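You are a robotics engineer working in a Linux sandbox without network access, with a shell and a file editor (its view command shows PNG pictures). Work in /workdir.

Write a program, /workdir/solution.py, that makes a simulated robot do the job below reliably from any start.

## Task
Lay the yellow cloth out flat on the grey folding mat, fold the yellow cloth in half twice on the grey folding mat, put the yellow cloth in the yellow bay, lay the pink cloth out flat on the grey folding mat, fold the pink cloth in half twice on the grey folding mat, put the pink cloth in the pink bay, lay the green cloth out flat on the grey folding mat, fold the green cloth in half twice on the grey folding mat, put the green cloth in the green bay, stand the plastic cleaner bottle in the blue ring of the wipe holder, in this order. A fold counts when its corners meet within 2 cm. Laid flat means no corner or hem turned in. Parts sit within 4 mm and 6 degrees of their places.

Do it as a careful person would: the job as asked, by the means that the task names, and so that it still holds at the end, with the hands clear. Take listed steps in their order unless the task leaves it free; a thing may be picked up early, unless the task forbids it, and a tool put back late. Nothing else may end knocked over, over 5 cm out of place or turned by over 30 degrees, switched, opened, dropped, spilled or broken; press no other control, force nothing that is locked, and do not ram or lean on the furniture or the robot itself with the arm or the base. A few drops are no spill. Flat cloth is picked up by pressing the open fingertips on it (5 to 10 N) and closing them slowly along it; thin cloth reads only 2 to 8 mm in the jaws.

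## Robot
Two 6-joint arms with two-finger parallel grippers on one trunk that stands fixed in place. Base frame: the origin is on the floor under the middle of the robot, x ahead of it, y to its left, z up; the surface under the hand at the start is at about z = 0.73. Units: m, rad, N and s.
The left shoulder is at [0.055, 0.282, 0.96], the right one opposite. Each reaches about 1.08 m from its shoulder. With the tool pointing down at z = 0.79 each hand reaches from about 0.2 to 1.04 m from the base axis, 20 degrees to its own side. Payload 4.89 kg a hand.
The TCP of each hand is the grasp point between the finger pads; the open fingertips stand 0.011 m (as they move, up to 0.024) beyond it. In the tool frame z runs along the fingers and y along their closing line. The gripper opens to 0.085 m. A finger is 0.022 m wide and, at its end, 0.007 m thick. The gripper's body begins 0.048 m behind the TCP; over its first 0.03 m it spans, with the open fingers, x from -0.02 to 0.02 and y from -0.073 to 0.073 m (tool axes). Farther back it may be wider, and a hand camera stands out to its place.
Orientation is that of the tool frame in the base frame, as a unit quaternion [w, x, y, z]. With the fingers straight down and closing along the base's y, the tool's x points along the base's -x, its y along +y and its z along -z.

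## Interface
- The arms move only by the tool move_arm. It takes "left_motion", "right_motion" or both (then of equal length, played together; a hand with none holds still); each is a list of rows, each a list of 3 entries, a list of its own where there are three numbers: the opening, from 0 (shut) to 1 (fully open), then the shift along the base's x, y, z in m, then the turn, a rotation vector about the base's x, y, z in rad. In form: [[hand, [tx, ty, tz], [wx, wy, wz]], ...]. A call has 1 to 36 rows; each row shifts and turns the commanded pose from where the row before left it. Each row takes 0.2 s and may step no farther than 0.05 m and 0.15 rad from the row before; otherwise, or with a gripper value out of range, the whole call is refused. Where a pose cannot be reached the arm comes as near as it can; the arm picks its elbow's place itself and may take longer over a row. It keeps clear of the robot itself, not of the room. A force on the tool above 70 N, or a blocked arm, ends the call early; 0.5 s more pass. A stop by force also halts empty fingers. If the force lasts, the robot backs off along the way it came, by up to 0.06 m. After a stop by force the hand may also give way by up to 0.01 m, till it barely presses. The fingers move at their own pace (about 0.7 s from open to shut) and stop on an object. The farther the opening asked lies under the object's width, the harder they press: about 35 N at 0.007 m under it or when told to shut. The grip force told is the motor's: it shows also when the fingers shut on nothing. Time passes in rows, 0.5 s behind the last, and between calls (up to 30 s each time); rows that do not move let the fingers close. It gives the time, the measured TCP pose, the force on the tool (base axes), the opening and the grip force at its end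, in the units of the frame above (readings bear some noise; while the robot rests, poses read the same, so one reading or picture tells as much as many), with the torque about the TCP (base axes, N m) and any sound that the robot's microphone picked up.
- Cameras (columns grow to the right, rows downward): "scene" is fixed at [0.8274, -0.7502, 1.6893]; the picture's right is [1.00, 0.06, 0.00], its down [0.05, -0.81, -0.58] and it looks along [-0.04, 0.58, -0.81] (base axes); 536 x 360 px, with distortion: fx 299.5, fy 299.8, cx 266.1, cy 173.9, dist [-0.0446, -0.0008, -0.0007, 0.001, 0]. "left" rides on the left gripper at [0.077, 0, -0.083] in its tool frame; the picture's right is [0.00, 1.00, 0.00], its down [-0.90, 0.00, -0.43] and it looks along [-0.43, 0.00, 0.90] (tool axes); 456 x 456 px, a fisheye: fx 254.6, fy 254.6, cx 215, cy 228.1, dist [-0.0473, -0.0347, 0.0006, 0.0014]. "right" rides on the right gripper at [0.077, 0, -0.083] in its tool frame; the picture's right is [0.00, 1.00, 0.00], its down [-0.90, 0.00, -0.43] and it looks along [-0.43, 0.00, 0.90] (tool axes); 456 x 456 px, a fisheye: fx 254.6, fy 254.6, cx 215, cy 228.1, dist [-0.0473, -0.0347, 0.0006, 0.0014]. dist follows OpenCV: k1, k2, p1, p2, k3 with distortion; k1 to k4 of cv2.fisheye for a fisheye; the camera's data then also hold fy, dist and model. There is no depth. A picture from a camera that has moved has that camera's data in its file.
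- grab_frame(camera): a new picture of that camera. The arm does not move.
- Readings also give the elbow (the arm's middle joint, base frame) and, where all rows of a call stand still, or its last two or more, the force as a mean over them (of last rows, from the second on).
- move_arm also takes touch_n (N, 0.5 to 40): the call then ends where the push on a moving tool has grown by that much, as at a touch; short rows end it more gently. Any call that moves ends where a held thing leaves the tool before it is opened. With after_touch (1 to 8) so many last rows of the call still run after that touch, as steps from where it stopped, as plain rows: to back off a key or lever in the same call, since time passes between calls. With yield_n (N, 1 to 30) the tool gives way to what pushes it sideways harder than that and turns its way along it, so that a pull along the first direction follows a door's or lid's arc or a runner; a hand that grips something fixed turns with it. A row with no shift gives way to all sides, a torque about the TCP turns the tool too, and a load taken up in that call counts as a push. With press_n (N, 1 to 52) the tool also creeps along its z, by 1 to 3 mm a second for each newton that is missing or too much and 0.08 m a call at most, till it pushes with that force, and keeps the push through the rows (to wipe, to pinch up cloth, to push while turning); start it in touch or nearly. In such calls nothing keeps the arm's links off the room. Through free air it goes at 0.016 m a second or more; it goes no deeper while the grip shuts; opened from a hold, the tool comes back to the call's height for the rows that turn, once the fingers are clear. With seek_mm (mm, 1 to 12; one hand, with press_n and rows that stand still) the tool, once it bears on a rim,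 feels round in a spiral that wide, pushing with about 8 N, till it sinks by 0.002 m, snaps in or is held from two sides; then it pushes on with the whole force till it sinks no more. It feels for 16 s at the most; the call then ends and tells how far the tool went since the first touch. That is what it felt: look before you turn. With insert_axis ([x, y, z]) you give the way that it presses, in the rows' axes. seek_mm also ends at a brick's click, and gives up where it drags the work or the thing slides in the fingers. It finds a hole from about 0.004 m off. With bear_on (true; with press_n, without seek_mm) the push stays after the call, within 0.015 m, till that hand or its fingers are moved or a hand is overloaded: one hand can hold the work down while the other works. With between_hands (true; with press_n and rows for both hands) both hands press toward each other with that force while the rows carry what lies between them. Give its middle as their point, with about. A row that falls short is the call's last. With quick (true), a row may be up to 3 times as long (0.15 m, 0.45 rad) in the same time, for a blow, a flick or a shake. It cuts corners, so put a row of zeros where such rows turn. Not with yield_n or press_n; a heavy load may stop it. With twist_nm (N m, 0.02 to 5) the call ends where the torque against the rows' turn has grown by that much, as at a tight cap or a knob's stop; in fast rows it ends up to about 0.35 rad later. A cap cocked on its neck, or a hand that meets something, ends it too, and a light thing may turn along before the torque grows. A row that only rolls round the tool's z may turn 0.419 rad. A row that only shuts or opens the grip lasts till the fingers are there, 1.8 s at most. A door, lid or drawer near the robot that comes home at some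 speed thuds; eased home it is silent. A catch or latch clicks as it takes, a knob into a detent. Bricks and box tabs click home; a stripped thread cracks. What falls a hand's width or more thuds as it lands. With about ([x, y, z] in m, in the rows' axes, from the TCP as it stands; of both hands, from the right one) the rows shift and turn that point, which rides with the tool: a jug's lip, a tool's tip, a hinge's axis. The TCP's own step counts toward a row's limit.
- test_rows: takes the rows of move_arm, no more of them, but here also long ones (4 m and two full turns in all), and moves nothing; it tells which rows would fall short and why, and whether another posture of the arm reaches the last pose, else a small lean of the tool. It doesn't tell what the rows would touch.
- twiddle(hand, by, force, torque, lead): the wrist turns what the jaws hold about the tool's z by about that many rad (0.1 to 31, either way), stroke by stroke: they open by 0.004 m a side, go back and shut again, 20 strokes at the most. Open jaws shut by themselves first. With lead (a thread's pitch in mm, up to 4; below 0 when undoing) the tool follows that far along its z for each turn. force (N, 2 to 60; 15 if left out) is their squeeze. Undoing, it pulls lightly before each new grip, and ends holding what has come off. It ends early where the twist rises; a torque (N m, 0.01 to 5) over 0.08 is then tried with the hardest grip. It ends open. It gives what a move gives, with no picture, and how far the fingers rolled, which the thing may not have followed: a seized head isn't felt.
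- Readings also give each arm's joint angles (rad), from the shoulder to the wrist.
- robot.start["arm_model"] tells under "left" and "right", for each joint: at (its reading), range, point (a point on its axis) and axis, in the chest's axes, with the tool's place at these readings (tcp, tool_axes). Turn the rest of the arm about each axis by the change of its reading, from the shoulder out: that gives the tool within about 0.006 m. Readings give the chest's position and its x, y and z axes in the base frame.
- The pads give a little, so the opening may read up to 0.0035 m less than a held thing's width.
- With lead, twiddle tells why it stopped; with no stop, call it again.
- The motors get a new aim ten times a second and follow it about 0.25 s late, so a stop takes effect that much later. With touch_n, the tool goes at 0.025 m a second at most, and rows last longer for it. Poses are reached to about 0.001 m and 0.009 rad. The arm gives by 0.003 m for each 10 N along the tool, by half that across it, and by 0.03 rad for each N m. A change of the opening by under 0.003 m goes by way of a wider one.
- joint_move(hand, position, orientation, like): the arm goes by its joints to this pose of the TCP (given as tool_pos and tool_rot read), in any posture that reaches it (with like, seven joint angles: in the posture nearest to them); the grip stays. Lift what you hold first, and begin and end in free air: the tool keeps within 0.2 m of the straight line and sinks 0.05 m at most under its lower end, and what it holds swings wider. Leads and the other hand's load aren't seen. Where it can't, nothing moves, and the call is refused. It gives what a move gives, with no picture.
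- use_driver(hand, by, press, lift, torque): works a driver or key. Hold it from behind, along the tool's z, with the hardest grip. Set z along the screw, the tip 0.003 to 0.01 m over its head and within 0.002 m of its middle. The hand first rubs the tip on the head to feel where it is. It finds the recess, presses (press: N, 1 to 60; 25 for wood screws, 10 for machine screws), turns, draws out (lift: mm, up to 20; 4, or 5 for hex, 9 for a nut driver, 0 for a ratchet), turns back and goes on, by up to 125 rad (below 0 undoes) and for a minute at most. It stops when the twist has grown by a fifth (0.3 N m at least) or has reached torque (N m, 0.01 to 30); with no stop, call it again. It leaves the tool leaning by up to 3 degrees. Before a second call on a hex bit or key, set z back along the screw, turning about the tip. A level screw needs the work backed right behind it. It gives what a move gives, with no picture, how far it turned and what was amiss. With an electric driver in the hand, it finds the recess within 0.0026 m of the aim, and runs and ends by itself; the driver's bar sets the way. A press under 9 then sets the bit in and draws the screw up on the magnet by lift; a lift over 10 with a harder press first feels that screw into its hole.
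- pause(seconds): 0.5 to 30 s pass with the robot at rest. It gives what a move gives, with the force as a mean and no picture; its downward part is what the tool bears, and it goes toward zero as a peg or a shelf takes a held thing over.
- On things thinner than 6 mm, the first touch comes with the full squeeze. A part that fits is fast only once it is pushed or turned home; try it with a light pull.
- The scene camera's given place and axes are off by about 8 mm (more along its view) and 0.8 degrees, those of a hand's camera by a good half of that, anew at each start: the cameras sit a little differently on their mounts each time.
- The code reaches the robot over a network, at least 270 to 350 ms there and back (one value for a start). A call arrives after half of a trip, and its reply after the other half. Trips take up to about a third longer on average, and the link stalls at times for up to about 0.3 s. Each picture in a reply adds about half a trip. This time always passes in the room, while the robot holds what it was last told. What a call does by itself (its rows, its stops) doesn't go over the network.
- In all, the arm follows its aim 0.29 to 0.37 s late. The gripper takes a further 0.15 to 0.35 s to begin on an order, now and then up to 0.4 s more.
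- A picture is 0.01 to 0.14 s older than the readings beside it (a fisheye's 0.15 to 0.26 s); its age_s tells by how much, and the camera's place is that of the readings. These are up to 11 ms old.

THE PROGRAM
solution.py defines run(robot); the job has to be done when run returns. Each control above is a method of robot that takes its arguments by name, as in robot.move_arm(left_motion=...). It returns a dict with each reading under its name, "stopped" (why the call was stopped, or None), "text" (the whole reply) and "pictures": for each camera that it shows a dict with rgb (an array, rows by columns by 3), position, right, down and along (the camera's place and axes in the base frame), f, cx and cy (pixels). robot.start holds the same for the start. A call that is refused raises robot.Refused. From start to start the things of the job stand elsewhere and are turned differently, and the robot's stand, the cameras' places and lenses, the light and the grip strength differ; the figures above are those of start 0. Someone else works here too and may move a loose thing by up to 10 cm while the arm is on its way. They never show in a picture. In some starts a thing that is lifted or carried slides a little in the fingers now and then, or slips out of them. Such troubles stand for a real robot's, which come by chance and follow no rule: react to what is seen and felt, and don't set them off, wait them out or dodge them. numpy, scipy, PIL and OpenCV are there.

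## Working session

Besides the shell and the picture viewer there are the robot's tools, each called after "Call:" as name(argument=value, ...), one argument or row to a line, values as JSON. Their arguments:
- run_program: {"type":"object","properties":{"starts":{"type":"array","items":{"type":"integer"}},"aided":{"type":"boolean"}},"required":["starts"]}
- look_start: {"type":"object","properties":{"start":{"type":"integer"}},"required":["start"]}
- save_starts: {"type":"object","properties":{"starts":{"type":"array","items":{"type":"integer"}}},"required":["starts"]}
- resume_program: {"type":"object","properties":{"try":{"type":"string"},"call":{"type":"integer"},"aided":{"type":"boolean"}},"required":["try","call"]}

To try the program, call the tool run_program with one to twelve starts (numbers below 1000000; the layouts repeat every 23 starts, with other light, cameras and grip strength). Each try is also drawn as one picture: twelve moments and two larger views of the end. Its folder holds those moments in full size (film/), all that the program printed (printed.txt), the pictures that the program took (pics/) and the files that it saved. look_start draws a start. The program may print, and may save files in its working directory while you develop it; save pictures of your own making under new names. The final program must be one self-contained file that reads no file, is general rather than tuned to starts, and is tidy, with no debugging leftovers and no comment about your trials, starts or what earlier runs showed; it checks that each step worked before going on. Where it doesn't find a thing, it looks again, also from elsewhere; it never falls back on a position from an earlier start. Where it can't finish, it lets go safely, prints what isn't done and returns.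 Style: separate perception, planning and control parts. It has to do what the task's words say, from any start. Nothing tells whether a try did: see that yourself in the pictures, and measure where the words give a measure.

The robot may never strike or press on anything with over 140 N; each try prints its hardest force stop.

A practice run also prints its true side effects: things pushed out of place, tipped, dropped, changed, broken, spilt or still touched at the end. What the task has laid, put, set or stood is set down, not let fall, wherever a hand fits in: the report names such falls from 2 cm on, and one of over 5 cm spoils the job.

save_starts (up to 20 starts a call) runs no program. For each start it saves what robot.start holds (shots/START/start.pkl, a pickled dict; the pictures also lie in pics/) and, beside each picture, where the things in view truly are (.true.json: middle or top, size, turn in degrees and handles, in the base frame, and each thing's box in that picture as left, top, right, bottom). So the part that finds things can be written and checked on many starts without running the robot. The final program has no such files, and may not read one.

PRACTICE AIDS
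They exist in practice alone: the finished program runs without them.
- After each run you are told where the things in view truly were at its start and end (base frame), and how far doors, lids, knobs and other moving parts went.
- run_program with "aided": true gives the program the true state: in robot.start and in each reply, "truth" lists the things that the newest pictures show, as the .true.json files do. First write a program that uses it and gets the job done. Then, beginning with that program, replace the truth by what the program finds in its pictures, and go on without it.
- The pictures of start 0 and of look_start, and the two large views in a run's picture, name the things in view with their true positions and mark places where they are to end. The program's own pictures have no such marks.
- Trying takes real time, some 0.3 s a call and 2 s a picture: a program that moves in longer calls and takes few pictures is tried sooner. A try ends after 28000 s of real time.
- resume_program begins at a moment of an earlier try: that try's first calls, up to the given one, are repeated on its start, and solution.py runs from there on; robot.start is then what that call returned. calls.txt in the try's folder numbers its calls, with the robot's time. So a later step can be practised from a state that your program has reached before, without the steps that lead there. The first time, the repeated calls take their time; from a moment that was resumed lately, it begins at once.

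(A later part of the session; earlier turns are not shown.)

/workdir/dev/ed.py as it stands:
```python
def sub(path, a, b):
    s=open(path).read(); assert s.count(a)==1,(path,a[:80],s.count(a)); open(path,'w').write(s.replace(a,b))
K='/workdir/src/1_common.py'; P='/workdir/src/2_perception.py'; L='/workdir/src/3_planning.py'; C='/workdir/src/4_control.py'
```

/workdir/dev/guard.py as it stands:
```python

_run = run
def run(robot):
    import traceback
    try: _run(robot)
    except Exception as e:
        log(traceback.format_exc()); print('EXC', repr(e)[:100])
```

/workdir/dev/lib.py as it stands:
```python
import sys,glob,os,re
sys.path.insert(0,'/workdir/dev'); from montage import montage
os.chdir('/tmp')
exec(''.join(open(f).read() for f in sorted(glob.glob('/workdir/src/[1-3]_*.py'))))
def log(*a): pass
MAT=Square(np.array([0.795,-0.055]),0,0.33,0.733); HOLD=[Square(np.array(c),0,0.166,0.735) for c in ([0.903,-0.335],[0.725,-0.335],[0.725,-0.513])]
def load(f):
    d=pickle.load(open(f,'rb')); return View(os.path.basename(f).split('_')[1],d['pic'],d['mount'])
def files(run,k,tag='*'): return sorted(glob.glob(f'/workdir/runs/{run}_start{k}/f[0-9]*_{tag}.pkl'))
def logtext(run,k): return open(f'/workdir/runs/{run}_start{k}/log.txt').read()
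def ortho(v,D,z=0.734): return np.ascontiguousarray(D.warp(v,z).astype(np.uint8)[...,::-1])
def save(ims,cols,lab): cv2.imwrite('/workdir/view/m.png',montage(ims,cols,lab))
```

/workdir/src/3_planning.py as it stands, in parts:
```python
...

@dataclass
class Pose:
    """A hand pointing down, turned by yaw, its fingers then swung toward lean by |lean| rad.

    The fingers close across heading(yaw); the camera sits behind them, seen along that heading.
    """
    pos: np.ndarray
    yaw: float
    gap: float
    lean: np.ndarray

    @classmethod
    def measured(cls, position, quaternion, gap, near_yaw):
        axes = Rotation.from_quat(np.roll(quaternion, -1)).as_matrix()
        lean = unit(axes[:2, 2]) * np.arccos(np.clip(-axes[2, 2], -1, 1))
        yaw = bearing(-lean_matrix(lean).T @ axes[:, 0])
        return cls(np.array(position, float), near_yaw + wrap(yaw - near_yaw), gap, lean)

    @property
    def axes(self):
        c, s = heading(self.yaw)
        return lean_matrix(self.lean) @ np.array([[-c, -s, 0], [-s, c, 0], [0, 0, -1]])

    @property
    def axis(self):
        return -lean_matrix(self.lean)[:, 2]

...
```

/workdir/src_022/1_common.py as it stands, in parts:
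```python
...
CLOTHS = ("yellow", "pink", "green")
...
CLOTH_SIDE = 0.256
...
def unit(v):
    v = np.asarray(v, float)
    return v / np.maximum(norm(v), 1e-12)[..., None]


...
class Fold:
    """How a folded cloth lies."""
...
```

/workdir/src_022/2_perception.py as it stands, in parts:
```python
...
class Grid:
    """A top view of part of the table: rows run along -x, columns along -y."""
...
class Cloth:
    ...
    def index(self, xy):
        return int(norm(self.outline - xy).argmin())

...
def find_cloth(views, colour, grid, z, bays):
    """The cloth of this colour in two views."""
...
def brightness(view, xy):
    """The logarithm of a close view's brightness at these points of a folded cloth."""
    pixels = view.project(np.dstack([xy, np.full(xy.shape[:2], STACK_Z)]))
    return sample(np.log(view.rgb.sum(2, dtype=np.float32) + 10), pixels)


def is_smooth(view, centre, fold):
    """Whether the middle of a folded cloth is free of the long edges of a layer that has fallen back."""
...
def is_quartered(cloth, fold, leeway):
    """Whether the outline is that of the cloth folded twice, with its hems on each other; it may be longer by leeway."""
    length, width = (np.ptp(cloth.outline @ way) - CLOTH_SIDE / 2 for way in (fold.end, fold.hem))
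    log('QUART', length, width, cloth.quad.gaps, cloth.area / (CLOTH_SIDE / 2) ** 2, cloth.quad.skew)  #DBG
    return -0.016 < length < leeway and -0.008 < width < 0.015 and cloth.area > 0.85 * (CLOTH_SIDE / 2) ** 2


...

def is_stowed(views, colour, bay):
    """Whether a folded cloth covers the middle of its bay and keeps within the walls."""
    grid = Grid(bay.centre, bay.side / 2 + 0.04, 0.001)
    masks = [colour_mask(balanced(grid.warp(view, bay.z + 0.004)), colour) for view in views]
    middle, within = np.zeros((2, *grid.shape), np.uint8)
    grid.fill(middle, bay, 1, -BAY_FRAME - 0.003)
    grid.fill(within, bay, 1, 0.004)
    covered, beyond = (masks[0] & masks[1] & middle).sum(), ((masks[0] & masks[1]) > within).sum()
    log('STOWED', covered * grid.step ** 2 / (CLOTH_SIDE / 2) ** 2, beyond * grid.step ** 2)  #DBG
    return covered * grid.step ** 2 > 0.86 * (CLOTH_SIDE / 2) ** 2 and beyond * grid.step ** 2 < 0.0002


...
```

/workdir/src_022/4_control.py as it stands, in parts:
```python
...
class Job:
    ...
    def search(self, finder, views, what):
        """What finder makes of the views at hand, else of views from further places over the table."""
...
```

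View /workdir/view/m1.png

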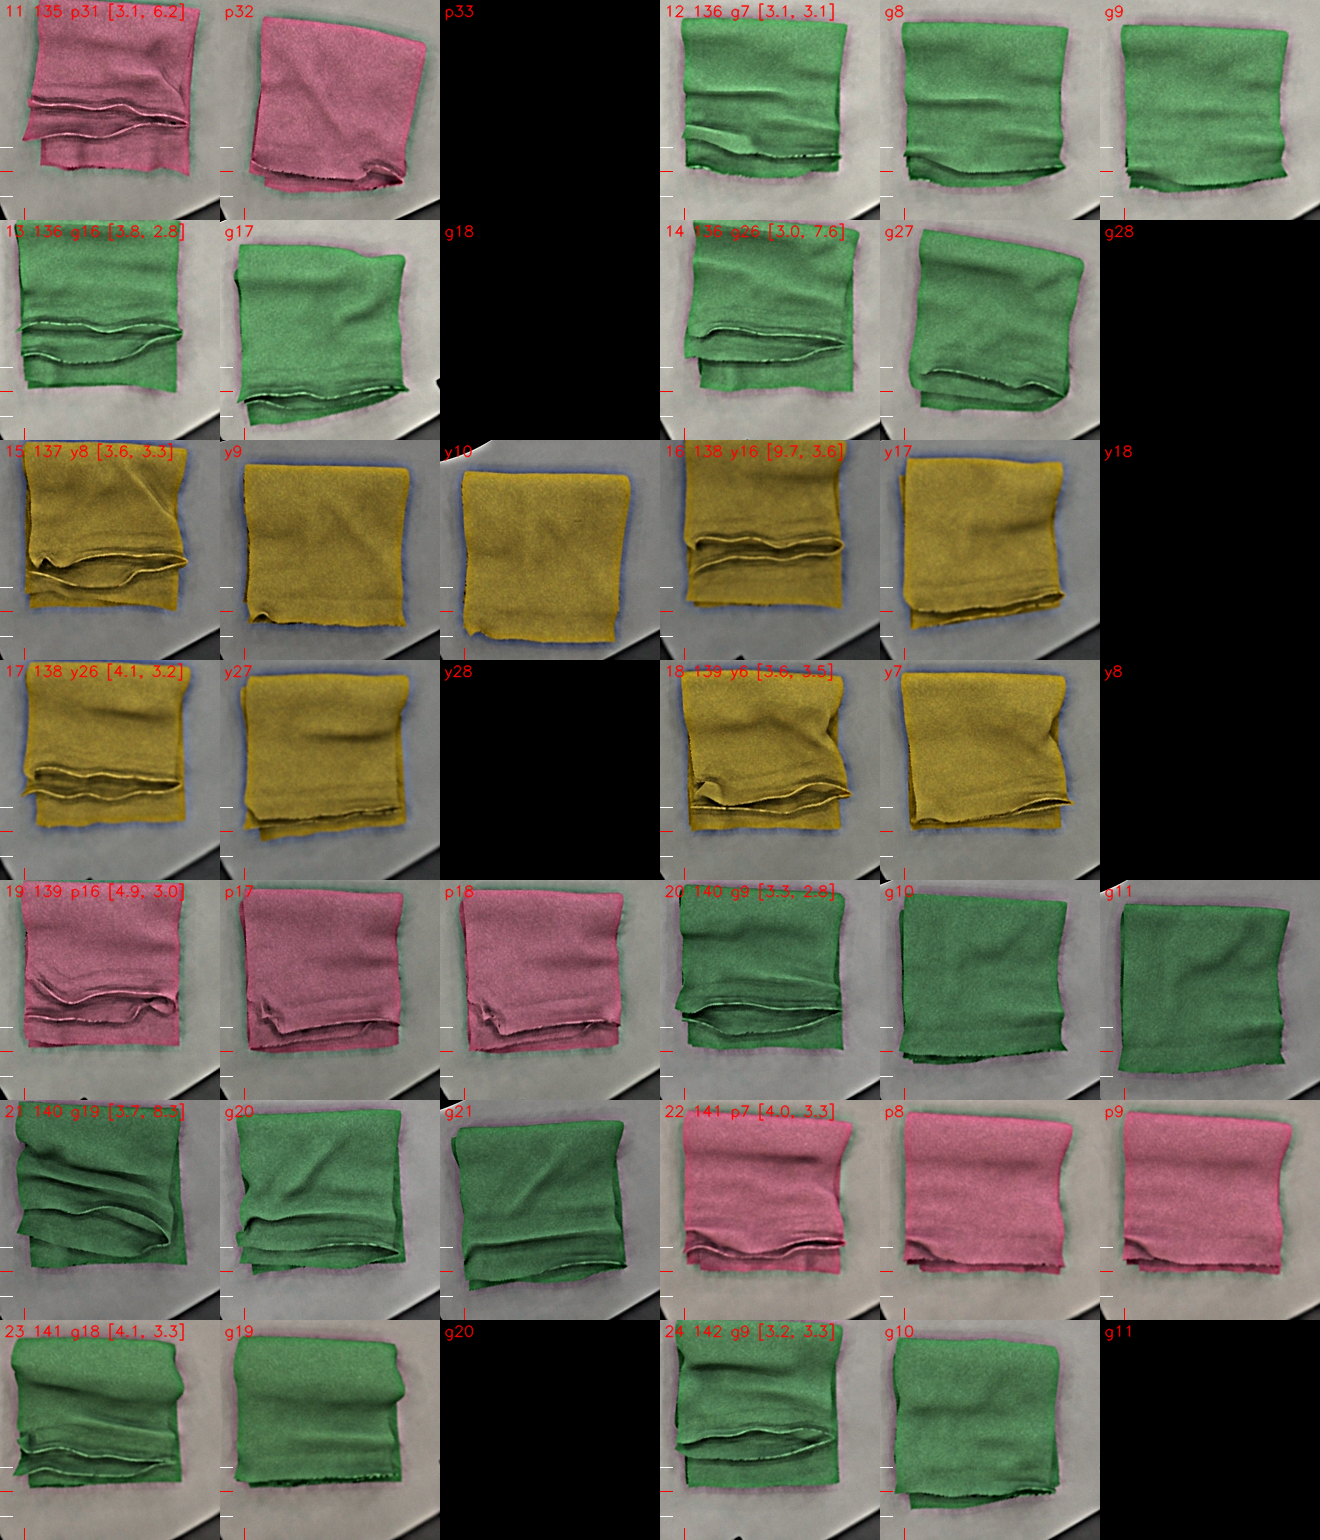

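View /workdir/view/m.png

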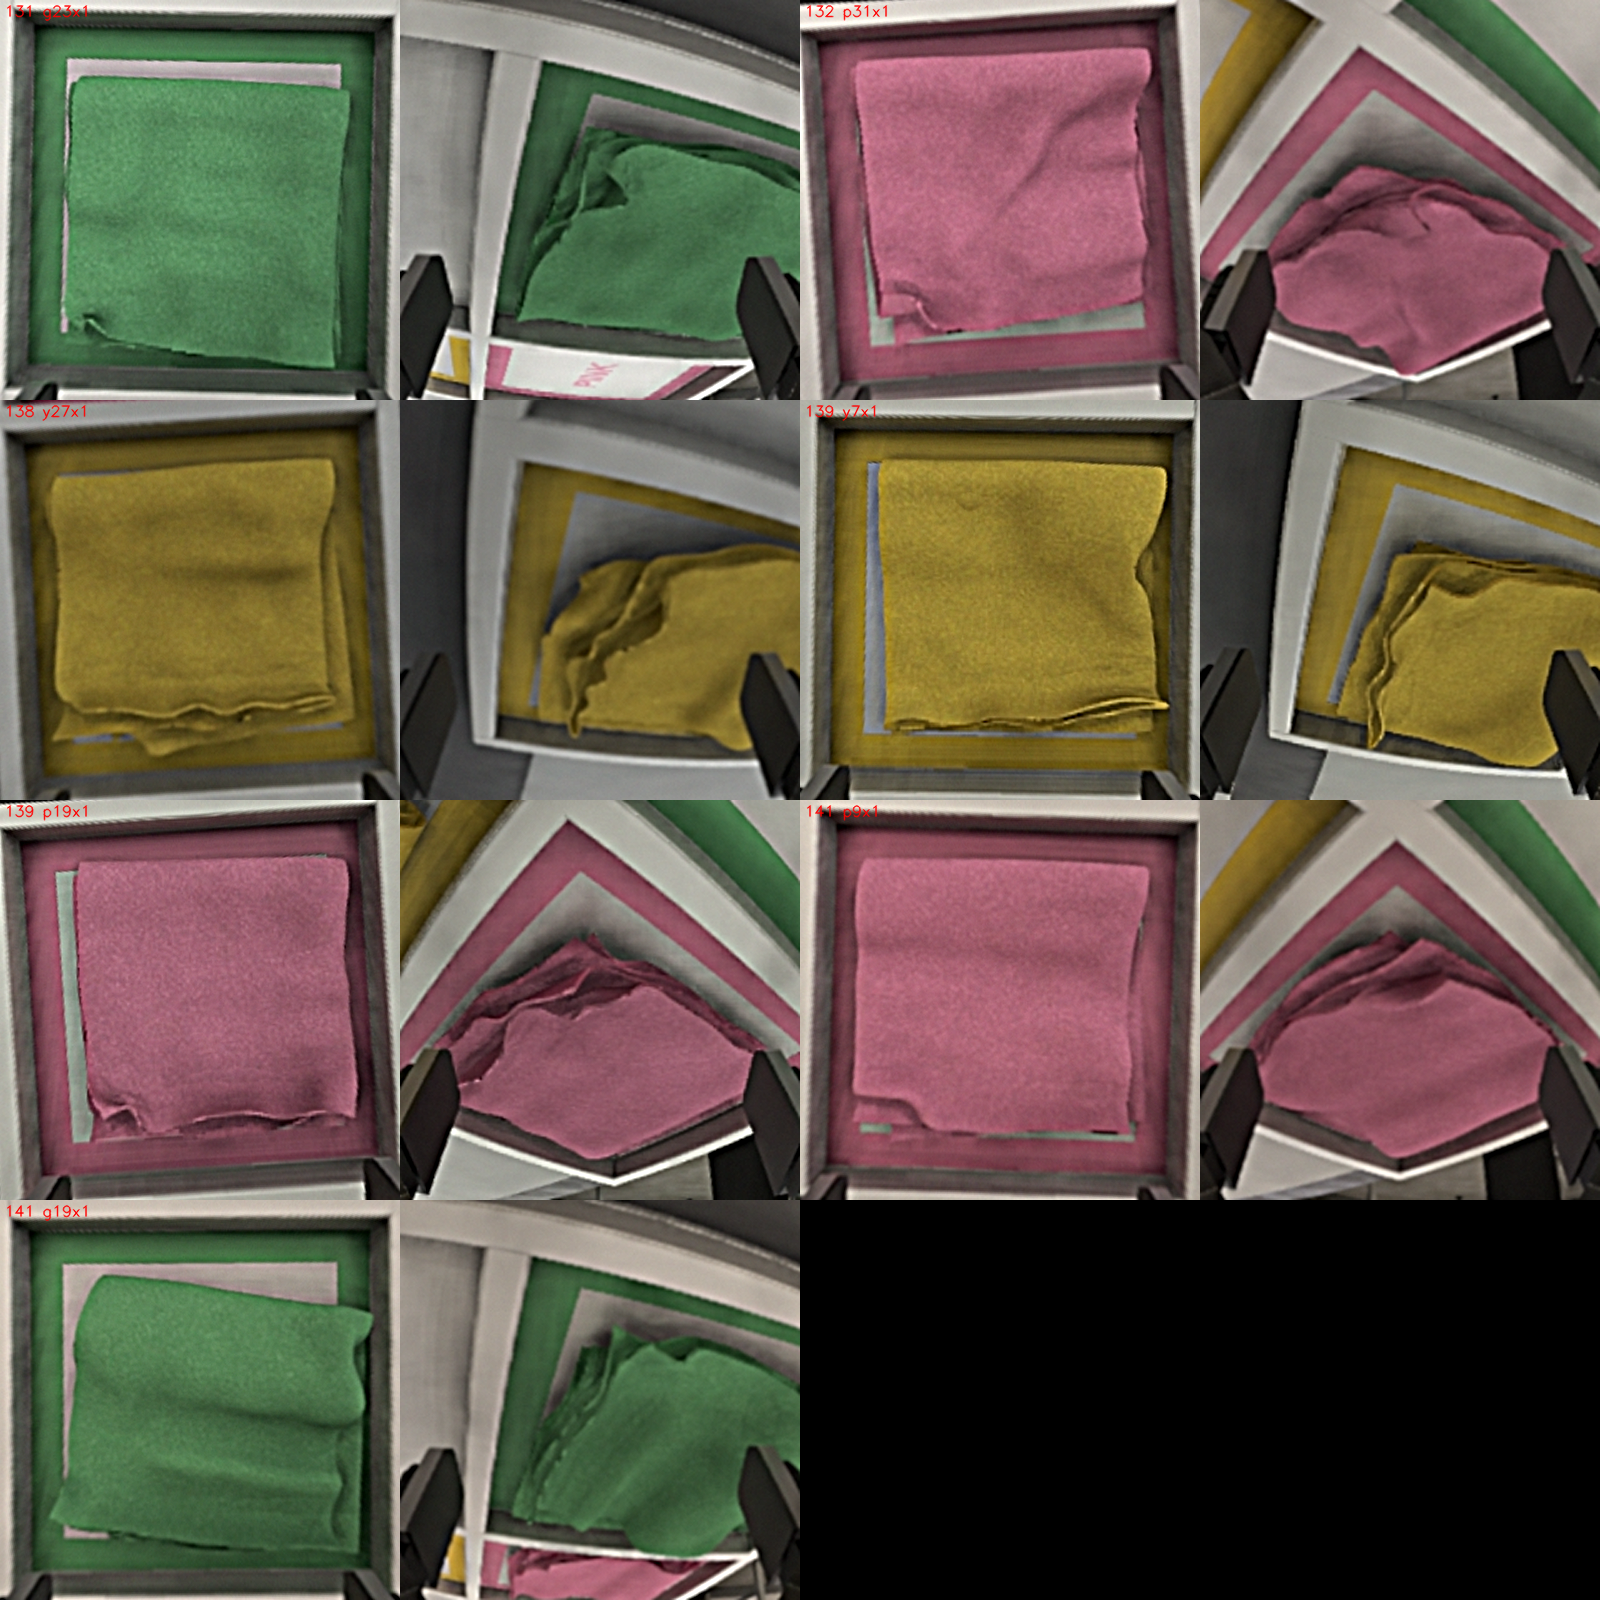

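```bash
cd /workdir; cat dev/seq.py | head -30; cat runs/022_start137/log*.txt runs/022_start137/printed.txt 2>/dev/null | grep -E 'SEE|chosen|options|PINCH|COVER|SETBACK|STRETCH' | sed -n '45,100p' | cut -c1-220
```

```text
"""python3 dev/seq.py RUN STEP COLS starts... : one top view per SEE, with the grips chosen next"""
exec(open('/workdir/dev/lib.py').read())
run,step,cols=sys.argv[1],float(sys.argv[2]),int(sys.argv[3]); ims=[];lab=[]
for k in sys.argv[4:]:
    k,_,pat=k.partition(':')
    L=logtext(run,k).splitlines(); n0=len(ims)
    for i,l in enumerate(L):
        if not l.startswith('SEE') or not re.search(pat,l.split()[1]): continue
        looks=[int(x.split()[1]) for x in L[:i] if x.startswith('look')][-2:]
        v=load(glob.glob(f'/workdir/runs/{run}_start{k}/f{looks[0]:03d}_*.pkl')[0])
        c=np.array(eval(re.search(r'centre (\[.*?\])',l).group(1))); c=np.array([0.785,-0.045]) if len([x for x in L[:i] if x.startswith('look') and x.split()[-1]==l.split()[1]])==2 else c
        D=Grid(c,[0.175,0.195],step); im=ortho(v,D); t=''
        for x in L[i+1:]:
            if x.startswith('SEE'): break
            if x.startswith('chosen'):
                for h,(p,a) in eval(x[x.index('{'):]).items():
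                    p=np.array(p); q=lambda u:tuple(np.round(D.pixels(u)).astype(int).tolist())
                    cv2.line(im,q(p-0.014*perp(heading(a))),q(p+0.014*perp(heading(a))),(255,0,0) if h=='left' else (0,0,255),2)
                t+=' '+x.split()[1]
            if x.startswith('PINCH'): t+=' g'+'/'.join('%.1f'%(1000*g) for g in eval(x[6:]).values())
            if x.startswith('STRETCH'): t+=' D%d'%(1000*float(x.split()[1]))
            if x.startswith('SETBACK'): t+=' X'
        cv2.putText(im,t,(0,im.shape[0]-5),0,0.42,(255,255,255),2,cv2.LINE_AA); cv2.putText(im,t,(0,im.shape[0]-5),0,0.42,(0,0,0),1,cv2.LINE_AA)
        ims.append(im); lab.append(k+' '+l.split()[1]+' '+l.split()[3][2:])
    if not pat:
        while len(ims)%cols: ims.append(ims[0]*0); lab.append('')
save(ims,cols,lab)
chosen S0.15 {'left': ([0.673, 0.061], 2.94), 'right': ([0.728, -0.108], -1.99)}
PINCH {'left': 0.0024, 'right': 0.0031}
STRETCH 0.1966 0.0144
SEE y12 area 0.0527 centre [0.8253, -0.0612] sides [0.2512, 0.1918, 0.2623, 0.2203] gaps [0.0012, 0.0009, 0.004, 0.0133] stray 0.009 skew 0.1265 yaw -0.0537
options [('P2_', 0.58), ('P2_', 0.66), ('P2_', 0.59), ('P2_', 0.26), ('K', 0.05), ('K', 0.06)]
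chosen P2_D0.26 {'left': ([0.732, 0.049], 1.47), 'right': ([0.724, -0.149], -1.53)}
PINCH {'left': 0.0018, 'right': 0.0027}
STRETCH 0.2073 0.0053
COVER 0.6862
SEE y13 area 0.0440 centre [0.6925, -0.0706] sides [0.2069, 0.197, 0.2179, 0.2177] gaps [0.005, 0.0029, 0.0047, 0.0041] stray 0.0176 skew 0.1292 yaw -0.0607
options [('P2_', 0.42), ('S', 0.03), ('T', 0.02), ('T', 0.02), ('C', 0.0), ('C', 0.0)]
chosen P2_V0.42 {'left': ([0.773, 0.009], 1.46), 'right': ([0.758, -0.166], -1.67)}
PINCH {'left': 0.0021, 'right': 0.0033}
STRETCH 0.1966 0.0174
COVER 0.6404
SEE y14 area 0.0418 centre [0.6863, -0.059] sides [0.2099, 0.1975, 0.2171, 0.1943] gaps [0.005, 0.0015, 0.0061, 0.0045] stray 0.0043 skew 0.033 yaw 0.018
options [('P2_', 0.55), ('S', 0.07), ('T', 0.04), ('T', 0.04), ('C', 0.0), ('C', 0.0)]
chosen P2_V0.55 {'left': ([0.75, 0.04], 1.61), 'right': ([0.757, -0.154], -1.55)}
PINCH {'left': 0.0024, 'right': 0.0027}
STRETCH 0.198 0
COVER 0.6642
SEE y15 area 0.0429 centre [0.6874, -0.0533] sides [0.2169, 0.2032, 0.2155, 0.1949] gaps [0.0035, 0.0023, 0.0031, 0.0073] stray 0.0059 skew 0.0301 yaw 0.0003
options [('P2_', 0.6), ('S', 0.05), ('T', 0.03), ('T', 0.03), ('C', 0.0), ('C', 0.0)]
chosen P2_V0.60 {'left': ([0.752, 0.044], 1.59), 'right': ([0.757, -0.15], -1.54)}
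PINCH {'left': 0.0033, 'right': 0.0028}
STRETCH 0.1973 0
COVER 0.6252
SEE y16 area 0.0397 centre [0.6807, -0.0441] sides [0.213, 0.1953, 0.2195, 0.1726] gaps [0.0032, 0.0008, 0.0046, 0.0029] stray 0.003 skew 0.1121 yaw 0.0269
options [('P2_', 0.48), ('S', 0.1), ('T', 0.06), ('T', 0.05), ('C', 0.0), ('C', 0.0)]
chosen P2_V0.48 {'left': ([0.727, 0.06], 1.66), 'right': ([0.752, -0.133], -1.48)}
PINCH {'left': 0.0029, 'right': 0.003}
STRETCH 0.1986 0
COVER 0.6618
SEE y17 area 0.0425 centre [0.6874, -0.0475] sides [0.2173, 0.2031, 0.2185, 0.1877] gaps [0.0016, 0.0035, 0.0033, 0.0033] stray 0.0049 skew 0.0734 yaw -0.0255
options [('P2_', 0.58), ('S', 0.06), ('T', 0.04), ('T', 0.03), ('C', 0.0), ('C', 0.0)]
chosen P2_V0.58 {'left': ([0.749, 0.053], 1.56), 'right': ([0.757, -0.143], -1.51)}
PINCH {'left': 0.0026, 'right': 0.0022}
STRETCH 0.2165 0.016
COVER 0.6776
SEE y18 area 0.0418 centre [0.6859, -0.0662] sides [0.2193, 0.202, 0.2082, 0.187] gaps [0.0021, 0.0016, 0.0048, 0.0006] stray 0.0148 skew 0.1356 yaw 0.0002
options [('P2_', 0.45), ('S', 0.06), ('T', 0.04), ('T', 0.03), ('C', 0.0), ('C', 0.0)]
chosen P2_V0.45 {'left': ([0.744, 0.024], 1.58), 'right': ([0.756, -0.163], -1.49)}
PINCH {'left': 0.0037, 'right': 0.0028}
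STRETCH 0.1899 0
COVER 0.675
SEE y19 area 0.0427 centre [0.686, -0.0403] sides [0.2186, 0.2047, 0.2206, 0.1848] gaps [0.0026, 0.0029, 0.0027, 0.0034] stray 0.0158 skew 0.1006 yaw -0.0067
options [('P2_', 0.65), ('S', 0.06), ('T', 0.03), ('T', 0.03), ('C', 0.0), ('C', 0.0)]
chosen P2_V0.65 {'left': ([0.744, 0.065], 1.55), 'right': ([0.76, -0.135], -1.45)}
PINCH {'left': 0.0021, 'right': 0.0029}
STRETCH 0.202 0
COVER 0.6676
SEE y20 area 0.0416 centre [0.6853, -0.0596] sides [0.2131, 0.2013, 0.2137, 0.1873] gaps [0.0051, 0.0008, 0.0055, 0.0005] stray 0.0149 skew 0.0853 yaw 0.0205
options [('P2_', 0.47), ('S', 0.07), ('T', 0.04), ('T', 0.04), ('C', 0.0), ('C', 0.0)]
chosen P2_V0.47 {'left': ([0.743, 0.035], 1.61), 'right': ([0.757, -0.155], -1.5)}
PINCH {'left': 0.0038, 'right': 0.0027}
STRETCH 0.1955 0.001
```

```bash
cd /workdir; python3 dev/seq.py 022 0.0013 6 '137:y(1[0-9]|2[0-9])$' '139:g'
```

```text
(no output)
```

View /workdir/view/m.png

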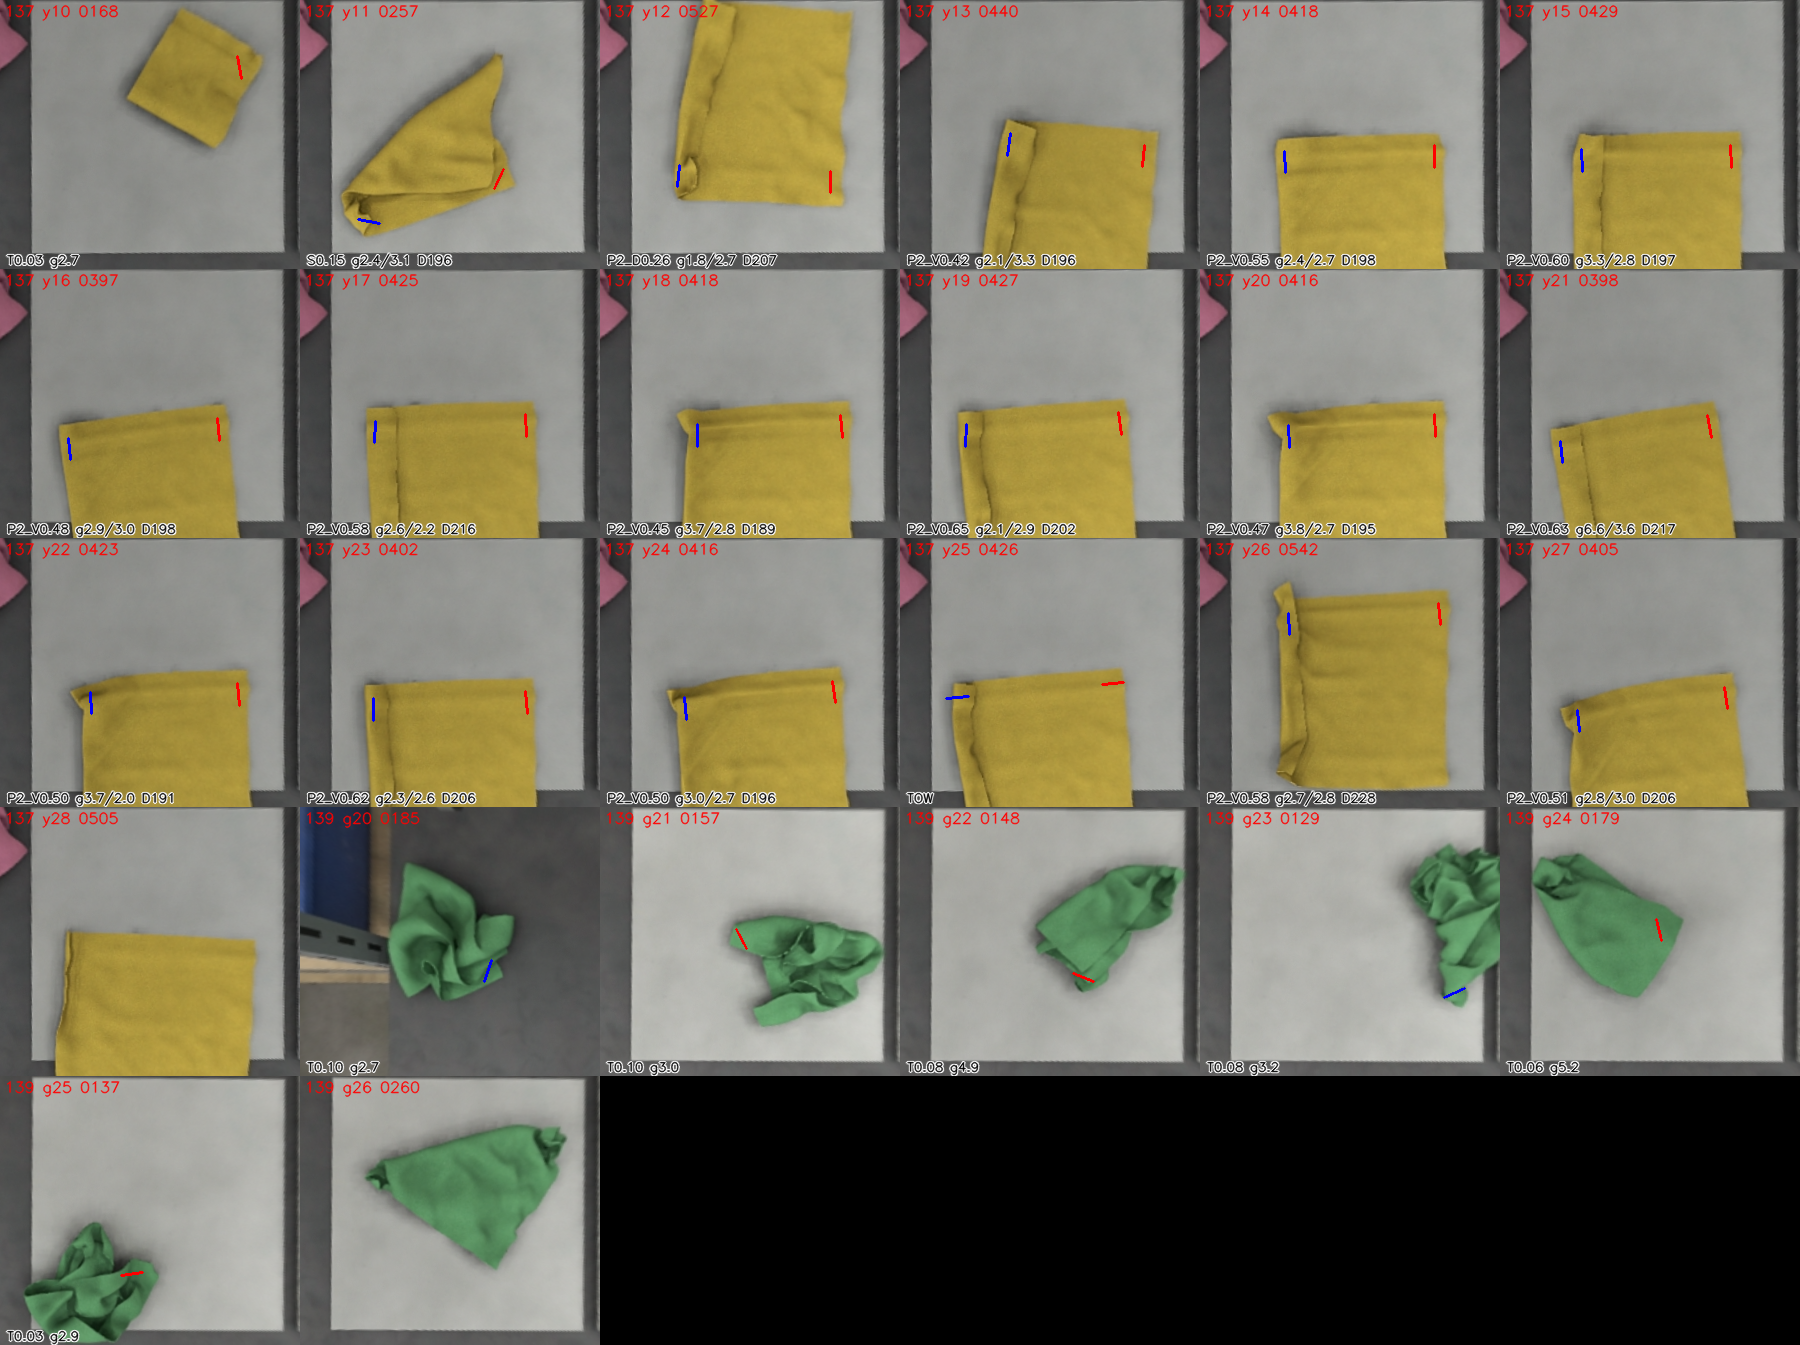

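```bash
cd /workdir; for r in 018 019 020 021 022; do python3 dev/acts.py $r; done > view/acts.txt; python3 - <<'E'
import re,collections
L=open('/workdir/view/acts.txt').read().splitlines()
hz=collections.defaultdict(lambda:[0,0]); nt=[0,0]; hs=collections.defaultdict(lambda:[0,0])
for l in L:
    l=re.sub(r'X\(.*?\)','X',l); A=[a.split(':')[-1] for a in l.split()[1:]]
    n=0;m=0
    for i,a in enumerate(A):
        if a in('T','F1','C'): n=0;m=0
        if a[0] in 'PSK' and a!='ST':
            m+=1
            nxt=[b for b in A[i+1:] if not b.startswith(('TOW','RUB','X'))]
            if nxt: hs[m][0]+=1; hs[m][1]+=nxt[0]=='F1'
        if a in('P2V','P2D'):
            n+=1
            if nxt:
                hz[n][0]+=1; hz[n][1]+=nxt[0]=='F1'
                if A[i-1] in('P2V','P2D'): nt[0]+=1; nt[1]+=nxt[0]=='F1'
print(dict(hz)); print(nt); print(dict(hs))
E
grep -n "class Fold" -A16 src/2_perception.py; cat dev/build.py; grep -n OPT src/*.py | grep -v '#DBG'
```

```text
{1: [137, 111], 2: [23, 18], 3: [5, 2], 4: [2, 0], 5: [2, 0], 6: [2, 0], 7: [2, 0], 8: [2, 1], 9: [1, 0], 10: [1, 0], 11: [1, 0], 12: [1, 0], 13: [1, 0], 14: [1, 0]}
[13, 1]
{1: [152, 0], 2: [143, 27], 3: [113, 49], 4: [62, 27], 5: [34, 11], 6: [20, 8], 7: [12, 5], 8: [7, 3], 9: [4, 0], 10: [4, 0], 11: [4, 2], 12: [2, 0], 13: [2, 0], 14: [2, 0], 15: [1, 0]}
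"""python3 dev/build.py [experiment.py | final] -> solution.py"""
import sys, glob, re
src = ''.join(open(f).read() for f in sorted(glob.glob('/workdir/src/[1-9]_*.py')))
arg = sys.argv[1] if len(sys.argv) > 1 else ''
if arg == 'final':
    src = ''.join(l for l in src.splitlines(True) if not l.rstrip().endswith('#DBG'))
    src = src.replace('#FINAL', '')
    assert 'OPT' not in src and 'log(' not in src.replace('np.log(', '')
else:
    src += (open(arg).read() if arg else '') + open('/workdir/dev/guard.py').read()
open('/workdir/solution.py', 'w').write(src); print(len(src.splitlines()), 'lines')
```

```bash
cd /workdir; grep -n "class Fold" -A16 src/*.py; grep -n "def reach" -A4 src/2_perception.py; python3 - <<'E'
import re,glob,numpy as np
for d in sorted(glob.glob('/workdir/runs/022_start*')):
    T=''.join(open(f).read() for f in glob.glob(d+'/log*.txt')+[d+'/printed.txt'])
    for m in re.finditer(r"chosen FO [^\n]*?\} [\d.]+ (\[.*?\])(.*?)chosen (\w+)",T,re.S):
        way=np.array(eval(m.group(1))); b=m.group(2)
        q=re.search(r'QUAD \w+ (\[\[.*?\]\])',b); e=re.search(r'ENDS (\[.*?\]) bottom ([\d.]+)',b); u=re.search(r'QUART (\S+)',b)
        if q and e: print(d[-3:], 'Blen-128 %.1f'%(1000*(float(e.group(2))-(np.array(eval(q.group(1)))@way).min())-128),'len',u.group(1),e.group(1),m.group(3))
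E
```

```text
src/1_common.py:102:class Fold:
src/1_common.py-103-    """How a folded cloth lies."""
src/1_common.py-104-    hem: np.ndarray                 # the direction away from its first crease
src/1_common.py-105-    end: np.ndarray = None          # the direction away from its second crease
src/1_common.py-106-    bottom: float = np.inf          # how far that way its bottom layer can reach at most
src/1_common.py-107-    top: float = np.inf             # and its top layer
src/1_common.py-108-
src/1_common.py-109-    @property
src/1_common.py-110-    def loose(self):
src/1_common.py-111-        """The direction in which the cloth's own corners lie."""
src/1_common.py-112-        return self.hem if self.end is None else unit(self.hem + self.end)
src/1_common.py-113-
src/1_common.py-114-
391:    def reach(self, out):
392-        """How far toward out the straight side that faces that way lies."""
393-        return np.percentile(self.outline @ out, 88)
394-
395-    def outermost(self, xy, out):
131 Blen-128 -7.6 len -0.0079 [0.0, -42.4, -22.4] EV26
131 Blen-128 3.6 len 0.0046 [0.0, -34.1, -16.1] EV18
132 Blen-128 13.0 len 0.0121 [0.0, -40.1, -20.1] EV24
132 Blen-128 10.4 len 0.0111 [0.0, -54.0, -17.0] EV38
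132 Blen-128 18.2 len 0.0181 [0.0, -65.2, -29.7] EV49
133 Blen-128 3.8 len 0.0059 [0.0, -56.1, -19.1] EV40
133 Blen-128 7.5 len 0.0089 [0.0, -42.4, -18.4] EV26
134 Blen-128 6.9 len 0.0057 [0.0, -52.1, -23.1] EV36
134 Blen-128 13.3 len 0.015 [0.0, -55.9, -22.4] EV40
135 Blen-128 8.1 len 0.0082 [0.0, -38.7, -24.2] EV23
135 Blen-128 12.6 len 0.0159 [0.0, -57.7, -20.7] EV42
136 Blen-128 -5.7 len -0.0005 [0.0, -22.4, -11.4] EV9
136 Blen-128 9.8 len 0.01 [0.0, -57.8, -22.8] EV42
136 Blen-128 11.5 len 0.015 [0.0, -47.8, -17.3] EV32
137 Blen-128 9.7 len 0.0084 [0.0, -57.7, -21.7] EV42
138 Blen-128 15.7 len 0.0152 [0.0, -61.4, -26.4] EV45
138 Blen-128 8.2 len 0.0082 [0.0, -44.7, -20.7] EV29
139 Blen-128 1.7 len 0.002 [0.0, -23.1, -10.1] EV9
139 Blen-128 7.9 len 0.0079 [0.0, -35.4, -20.9] EV19
140 Blen-128 4.8 len 0.0055 [0.0, -42.8, -14.8] EV27
140 Blen-128 5.8 len 0.006 [0.0, -42.5, -19.5] EV26
141 Blen-128 0.9 len 0.0064 [0.0, -24.6, -14.6] EV10
141 Blen-128 -6.2 len -0.0061 [0.0, -26.8, -18.8] EV11
142 Blen-128 8.2 len 0.0078 [0.0, -49.8, -15.8] EV34
```

```bash
cd /workdir; python3 - <<'E'
exec(open('/workdir/dev/ed.py').read())
sub(K,"    top: float = np.inf             # and its top layer\n","")
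s=open(P).read()
a=s.index('@dataclass\nclass Layers'); b=s.index('def is_stowed')
s=s[:a]+'''@dataclass
class Layers:
    """How far the corners of a cloth folded twice reach toward its end."""
    bottom: float
    outermost: float
    top: float
    taut: float             # where the top one would lie without its curls and wrinkles
    neat: bool              # whether the outline and the face of the cloth are as they should be


def find_layers(view, cloth, fold):
    """The top layer ends just beyond the hindmost edge that shows on the cloth, or else as far out as the crease allows."""
    hem = cloth.reach(fold.hem)
    inside, along = hem - cloth.outline @ fold.hem, cloth.outline @ fold.end
    outermost, crease = along[inside < 0.018].max(), along[inside < 0.04].min()
    bottom = min(fold.bottom, outermost)
    taut = min(CLOTH_SIDE + 2 * crease - bottom, outermost)
    reach = np.arange(min(taut, bottom) - 0.05, outermost, 0.001)
    level = brightness(view, (hem - np.arange(0.008, 0.04, 0.001))[:, None, None] * fold.hem + reach[:, None] * fold.end)
    steep = np.abs(np.gradient(cv2.GaussianBlur(level, (0, 0), 0.8, sigmaY=2.5), axis=1)) > 0.045
    top = min(np.median(np.where(steep, reach + 0.008, outermost).min(1)), taut)
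    log('ENDS', np.round(1000 * (np.array([outermost, top, CLOTH_SIDE + 2 * crease - bottom]) - bottom), 1), 'bottom', round(bottom, 4), round(fold.bottom, 4))  #DBG
    return Layers(bottom, outermost, top, taut, is_quartered(cloth, fold, 0.011) and is_smooth(view, cloth.centre, fold))


'''+s[b:]
open(P,'w').write(s)
E
cat dev/lib.py | head -40; python3 dev/build.py dev/x22.py
```

```text
import sys,glob,os,re
sys.path.insert(0,'/workdir/dev'); from montage import montage
os.chdir('/tmp')
exec(''.join(open(f).read() for f in sorted(glob.glob('/workdir/src/[1-3]_*.py'))))
def log(*a): pass
MAT=Square(np.array([0.795,-0.055]),0,0.33,0.733); HOLD=[Square(np.array(c),0,0.166,0.735) for c in ([0.903,-0.335],[0.725,-0.335],[0.725,-0.513])]
def load(f):
    d=pickle.load(open(f,'rb')); return View(os.path.basename(f).split('_')[1],d['pic'],d['mount'])
def files(run,k,tag='*'): return sorted(glob.glob(f'/workdir/runs/{run}_start{k}/f[0-9]*_{tag}.pkl'))
def logtext(run,k): return open(f'/workdir/runs/{run}_start{k}/log.txt').read()
def ortho(v,D,z=0.734): return np.ascontiguousarray(D.warp(v,z).astype(np.uint8)[...,::-1])
def save(ims,cols,lab): cv2.imwrite('/workdir/view/m.png',montage(ims,cols,lab))
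1991 lines
```

```bash
cd /workdir; cat > dev/lay22.py <<'E'
exec(open('/workdir/dev/lib.py').read())
OUT=[]
def log(*a):
    if a[0]=='ENDS': OUT.append(a[1])
COL={'y':'yellow','p':'pink','g':'green'}
for k in map(int,sys.argv[2:]):
    T=logtext(sys.argv[1],k); bottom=None
    for m in re.finditer(r"chosen (FO|EV-?\d+)[^\n]*\n(?:(?!chosen).)*?LOOSE (\w+) (\[.*?\]) (\[.*?\]) (\[.*?\])",T,re.S):
        tag=m.group(2); end=-np.array(eval(m.group(3))); loose=np.array(eval(m.group(4))); c=np.array(eval(m.group(5)))
        hem=unit(loose*2**.5-end); F=files(sys.argv[1],k,'*t_'+tag)[:2]; G=files(sys.argv[1],k,'right_lmat'+tag)
        cloth=find_cloth([load(f) for f in F],COL[tag[0]],Grid(c,0.25,0.001),0.733,dict(zip(CLOTHS,HOLD)))
        if m.group(1)=='FO': bottom=np.inf
        l=find_layers(load(G[-1]),cloth,Fold(hem,end,bottom)); bottom=l.bottom
        print(k,tag,m.group(1),OUT[-1],l.neat)
E
(python3 dev/lay22.py 022 131 132 133 134 135 136 > view/a.txt 2>&1 & python3 dev/lay22.py 022 137 138 139 140 141 142 > view/b.txt 2>&1; wait); cat view/a.txt view/b.txt
```

```text
131 g8 FO [  0.  -39.   19.8] False
131 g9 EV26 [ 23.9 -13.   36.7] False
131 g21 FO [  0.  -27.9  -6.9] True
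131 g22 EV18 [ 0.  -9.   6.6] True
131 g23 EV8 [ 1.  -2.5 12.6] True
132 p12 FO [  0.  -36.8 -23.8] False
132 p13 EV24 [13.3 -5.5 -1.5] False
132 p22 FO [  0.  -52.6 -18.6] False
132 p23 EV38 [ 1.5  1.5 20.7] False
132 p29 FO [  0.  -65.7 -35.7] False
132 p30 EV49 [ 8.4 -3.   1.8] True
132 p31 EV5 [ 8.1  8.  17.4] True
133 y7 FO [  0.  -46.3  -6.3] False
133 y8 EV40 [21.8  9.  24.6] False
133 y15 FO [  0.  -43.1 -14.1] True
133 y16 EV26 [10.3  3.  15.9] True
133 y17 EV4 [14.5 12.  19. ] True
134 p9 FO [  0.  -52.4 -11.4] False
134 p10 EV36 [14.   6.  14.2] True
134 p20 FO [  0.  -52.6 -24.6] False
134 p21 EV40 [14.5  6.  14.7] True
135 p8 FO [  0.  -36.3 -16.3] True
135 p9 EV23 [13.   0.5  0.5] False
135 p31 FO [  0.  -61.8 -24.8] False
135 p32 EV42 [18.7  1.  12.7] False
136 g7 FO [  0.  -30.5  13.8] True
136 g8 EV9 [ 7.8 -1.  20.2] True
136 g9 EV3 [13.6 11.  25.2] True
136 g16 FO [  0. -58. -19.] False
136 g17 EV42 [28.9  1.  21.8] False
136 g26 FO [  0.  -55.7 -25.2] False
136 g27 EV32 [ 17.3 -15.4  -0.4] False
137 y8 FO [  0. -46. -17.] True
137 y9 EV42 [10.  7. 21.] True
137 y10 EV1 [20.9 20.9 34.9] True
138 y16 FO [  0.  -59.5 -30.5] False
138 y17 EV45 [16.7  5.   6.3] False
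138 y26 FO [  0.  -46.5 -16.5] False
138 y27 EV29 [ 9.4 -2.   2.8] True
139 y6 FO [  0.  -19.2  -3.2] True
139 y7 EV9 [ 0.  -5.   0.5] True
139 p16 FO [  0.  -34.3 -15.8] False
139 p17 EV19 [ 3.  -7.7 -1.7] True
139 p18 EV3 [  3.4 -12.4  -0.9] True
139 p19 EV10 [8.1 2.  2.1] True
140 g9 FO [  0.  -37.7  -9.7] True
140 g10 EV27 [12.7  5.   8.8] True
140 g11 EV0 [18.6 18.6 19.8] True
140 g19 FO [  0.  -42.9  -7.9] False
140 g20 EV26 [  4.1 -36.    6.7] True
140 g21 EV17 [ 17.3 -14.   26.2] True
141 p7 FO [  0.  -16.7  -2.7] True
141 p8 EV10 [ 0.8 -7.   1.2] True
141 p9 EV6 [ 0.7 -7.   1.5] True
141 g18 FO [  0.  -27.   12.1] True
141 g19 EV11 [ 0.  -1.  10.3] True
142 g9 FO [  0.  -42.4 -15.4] False
142 g10 EV34 [18.2  6.  15.8] True
```

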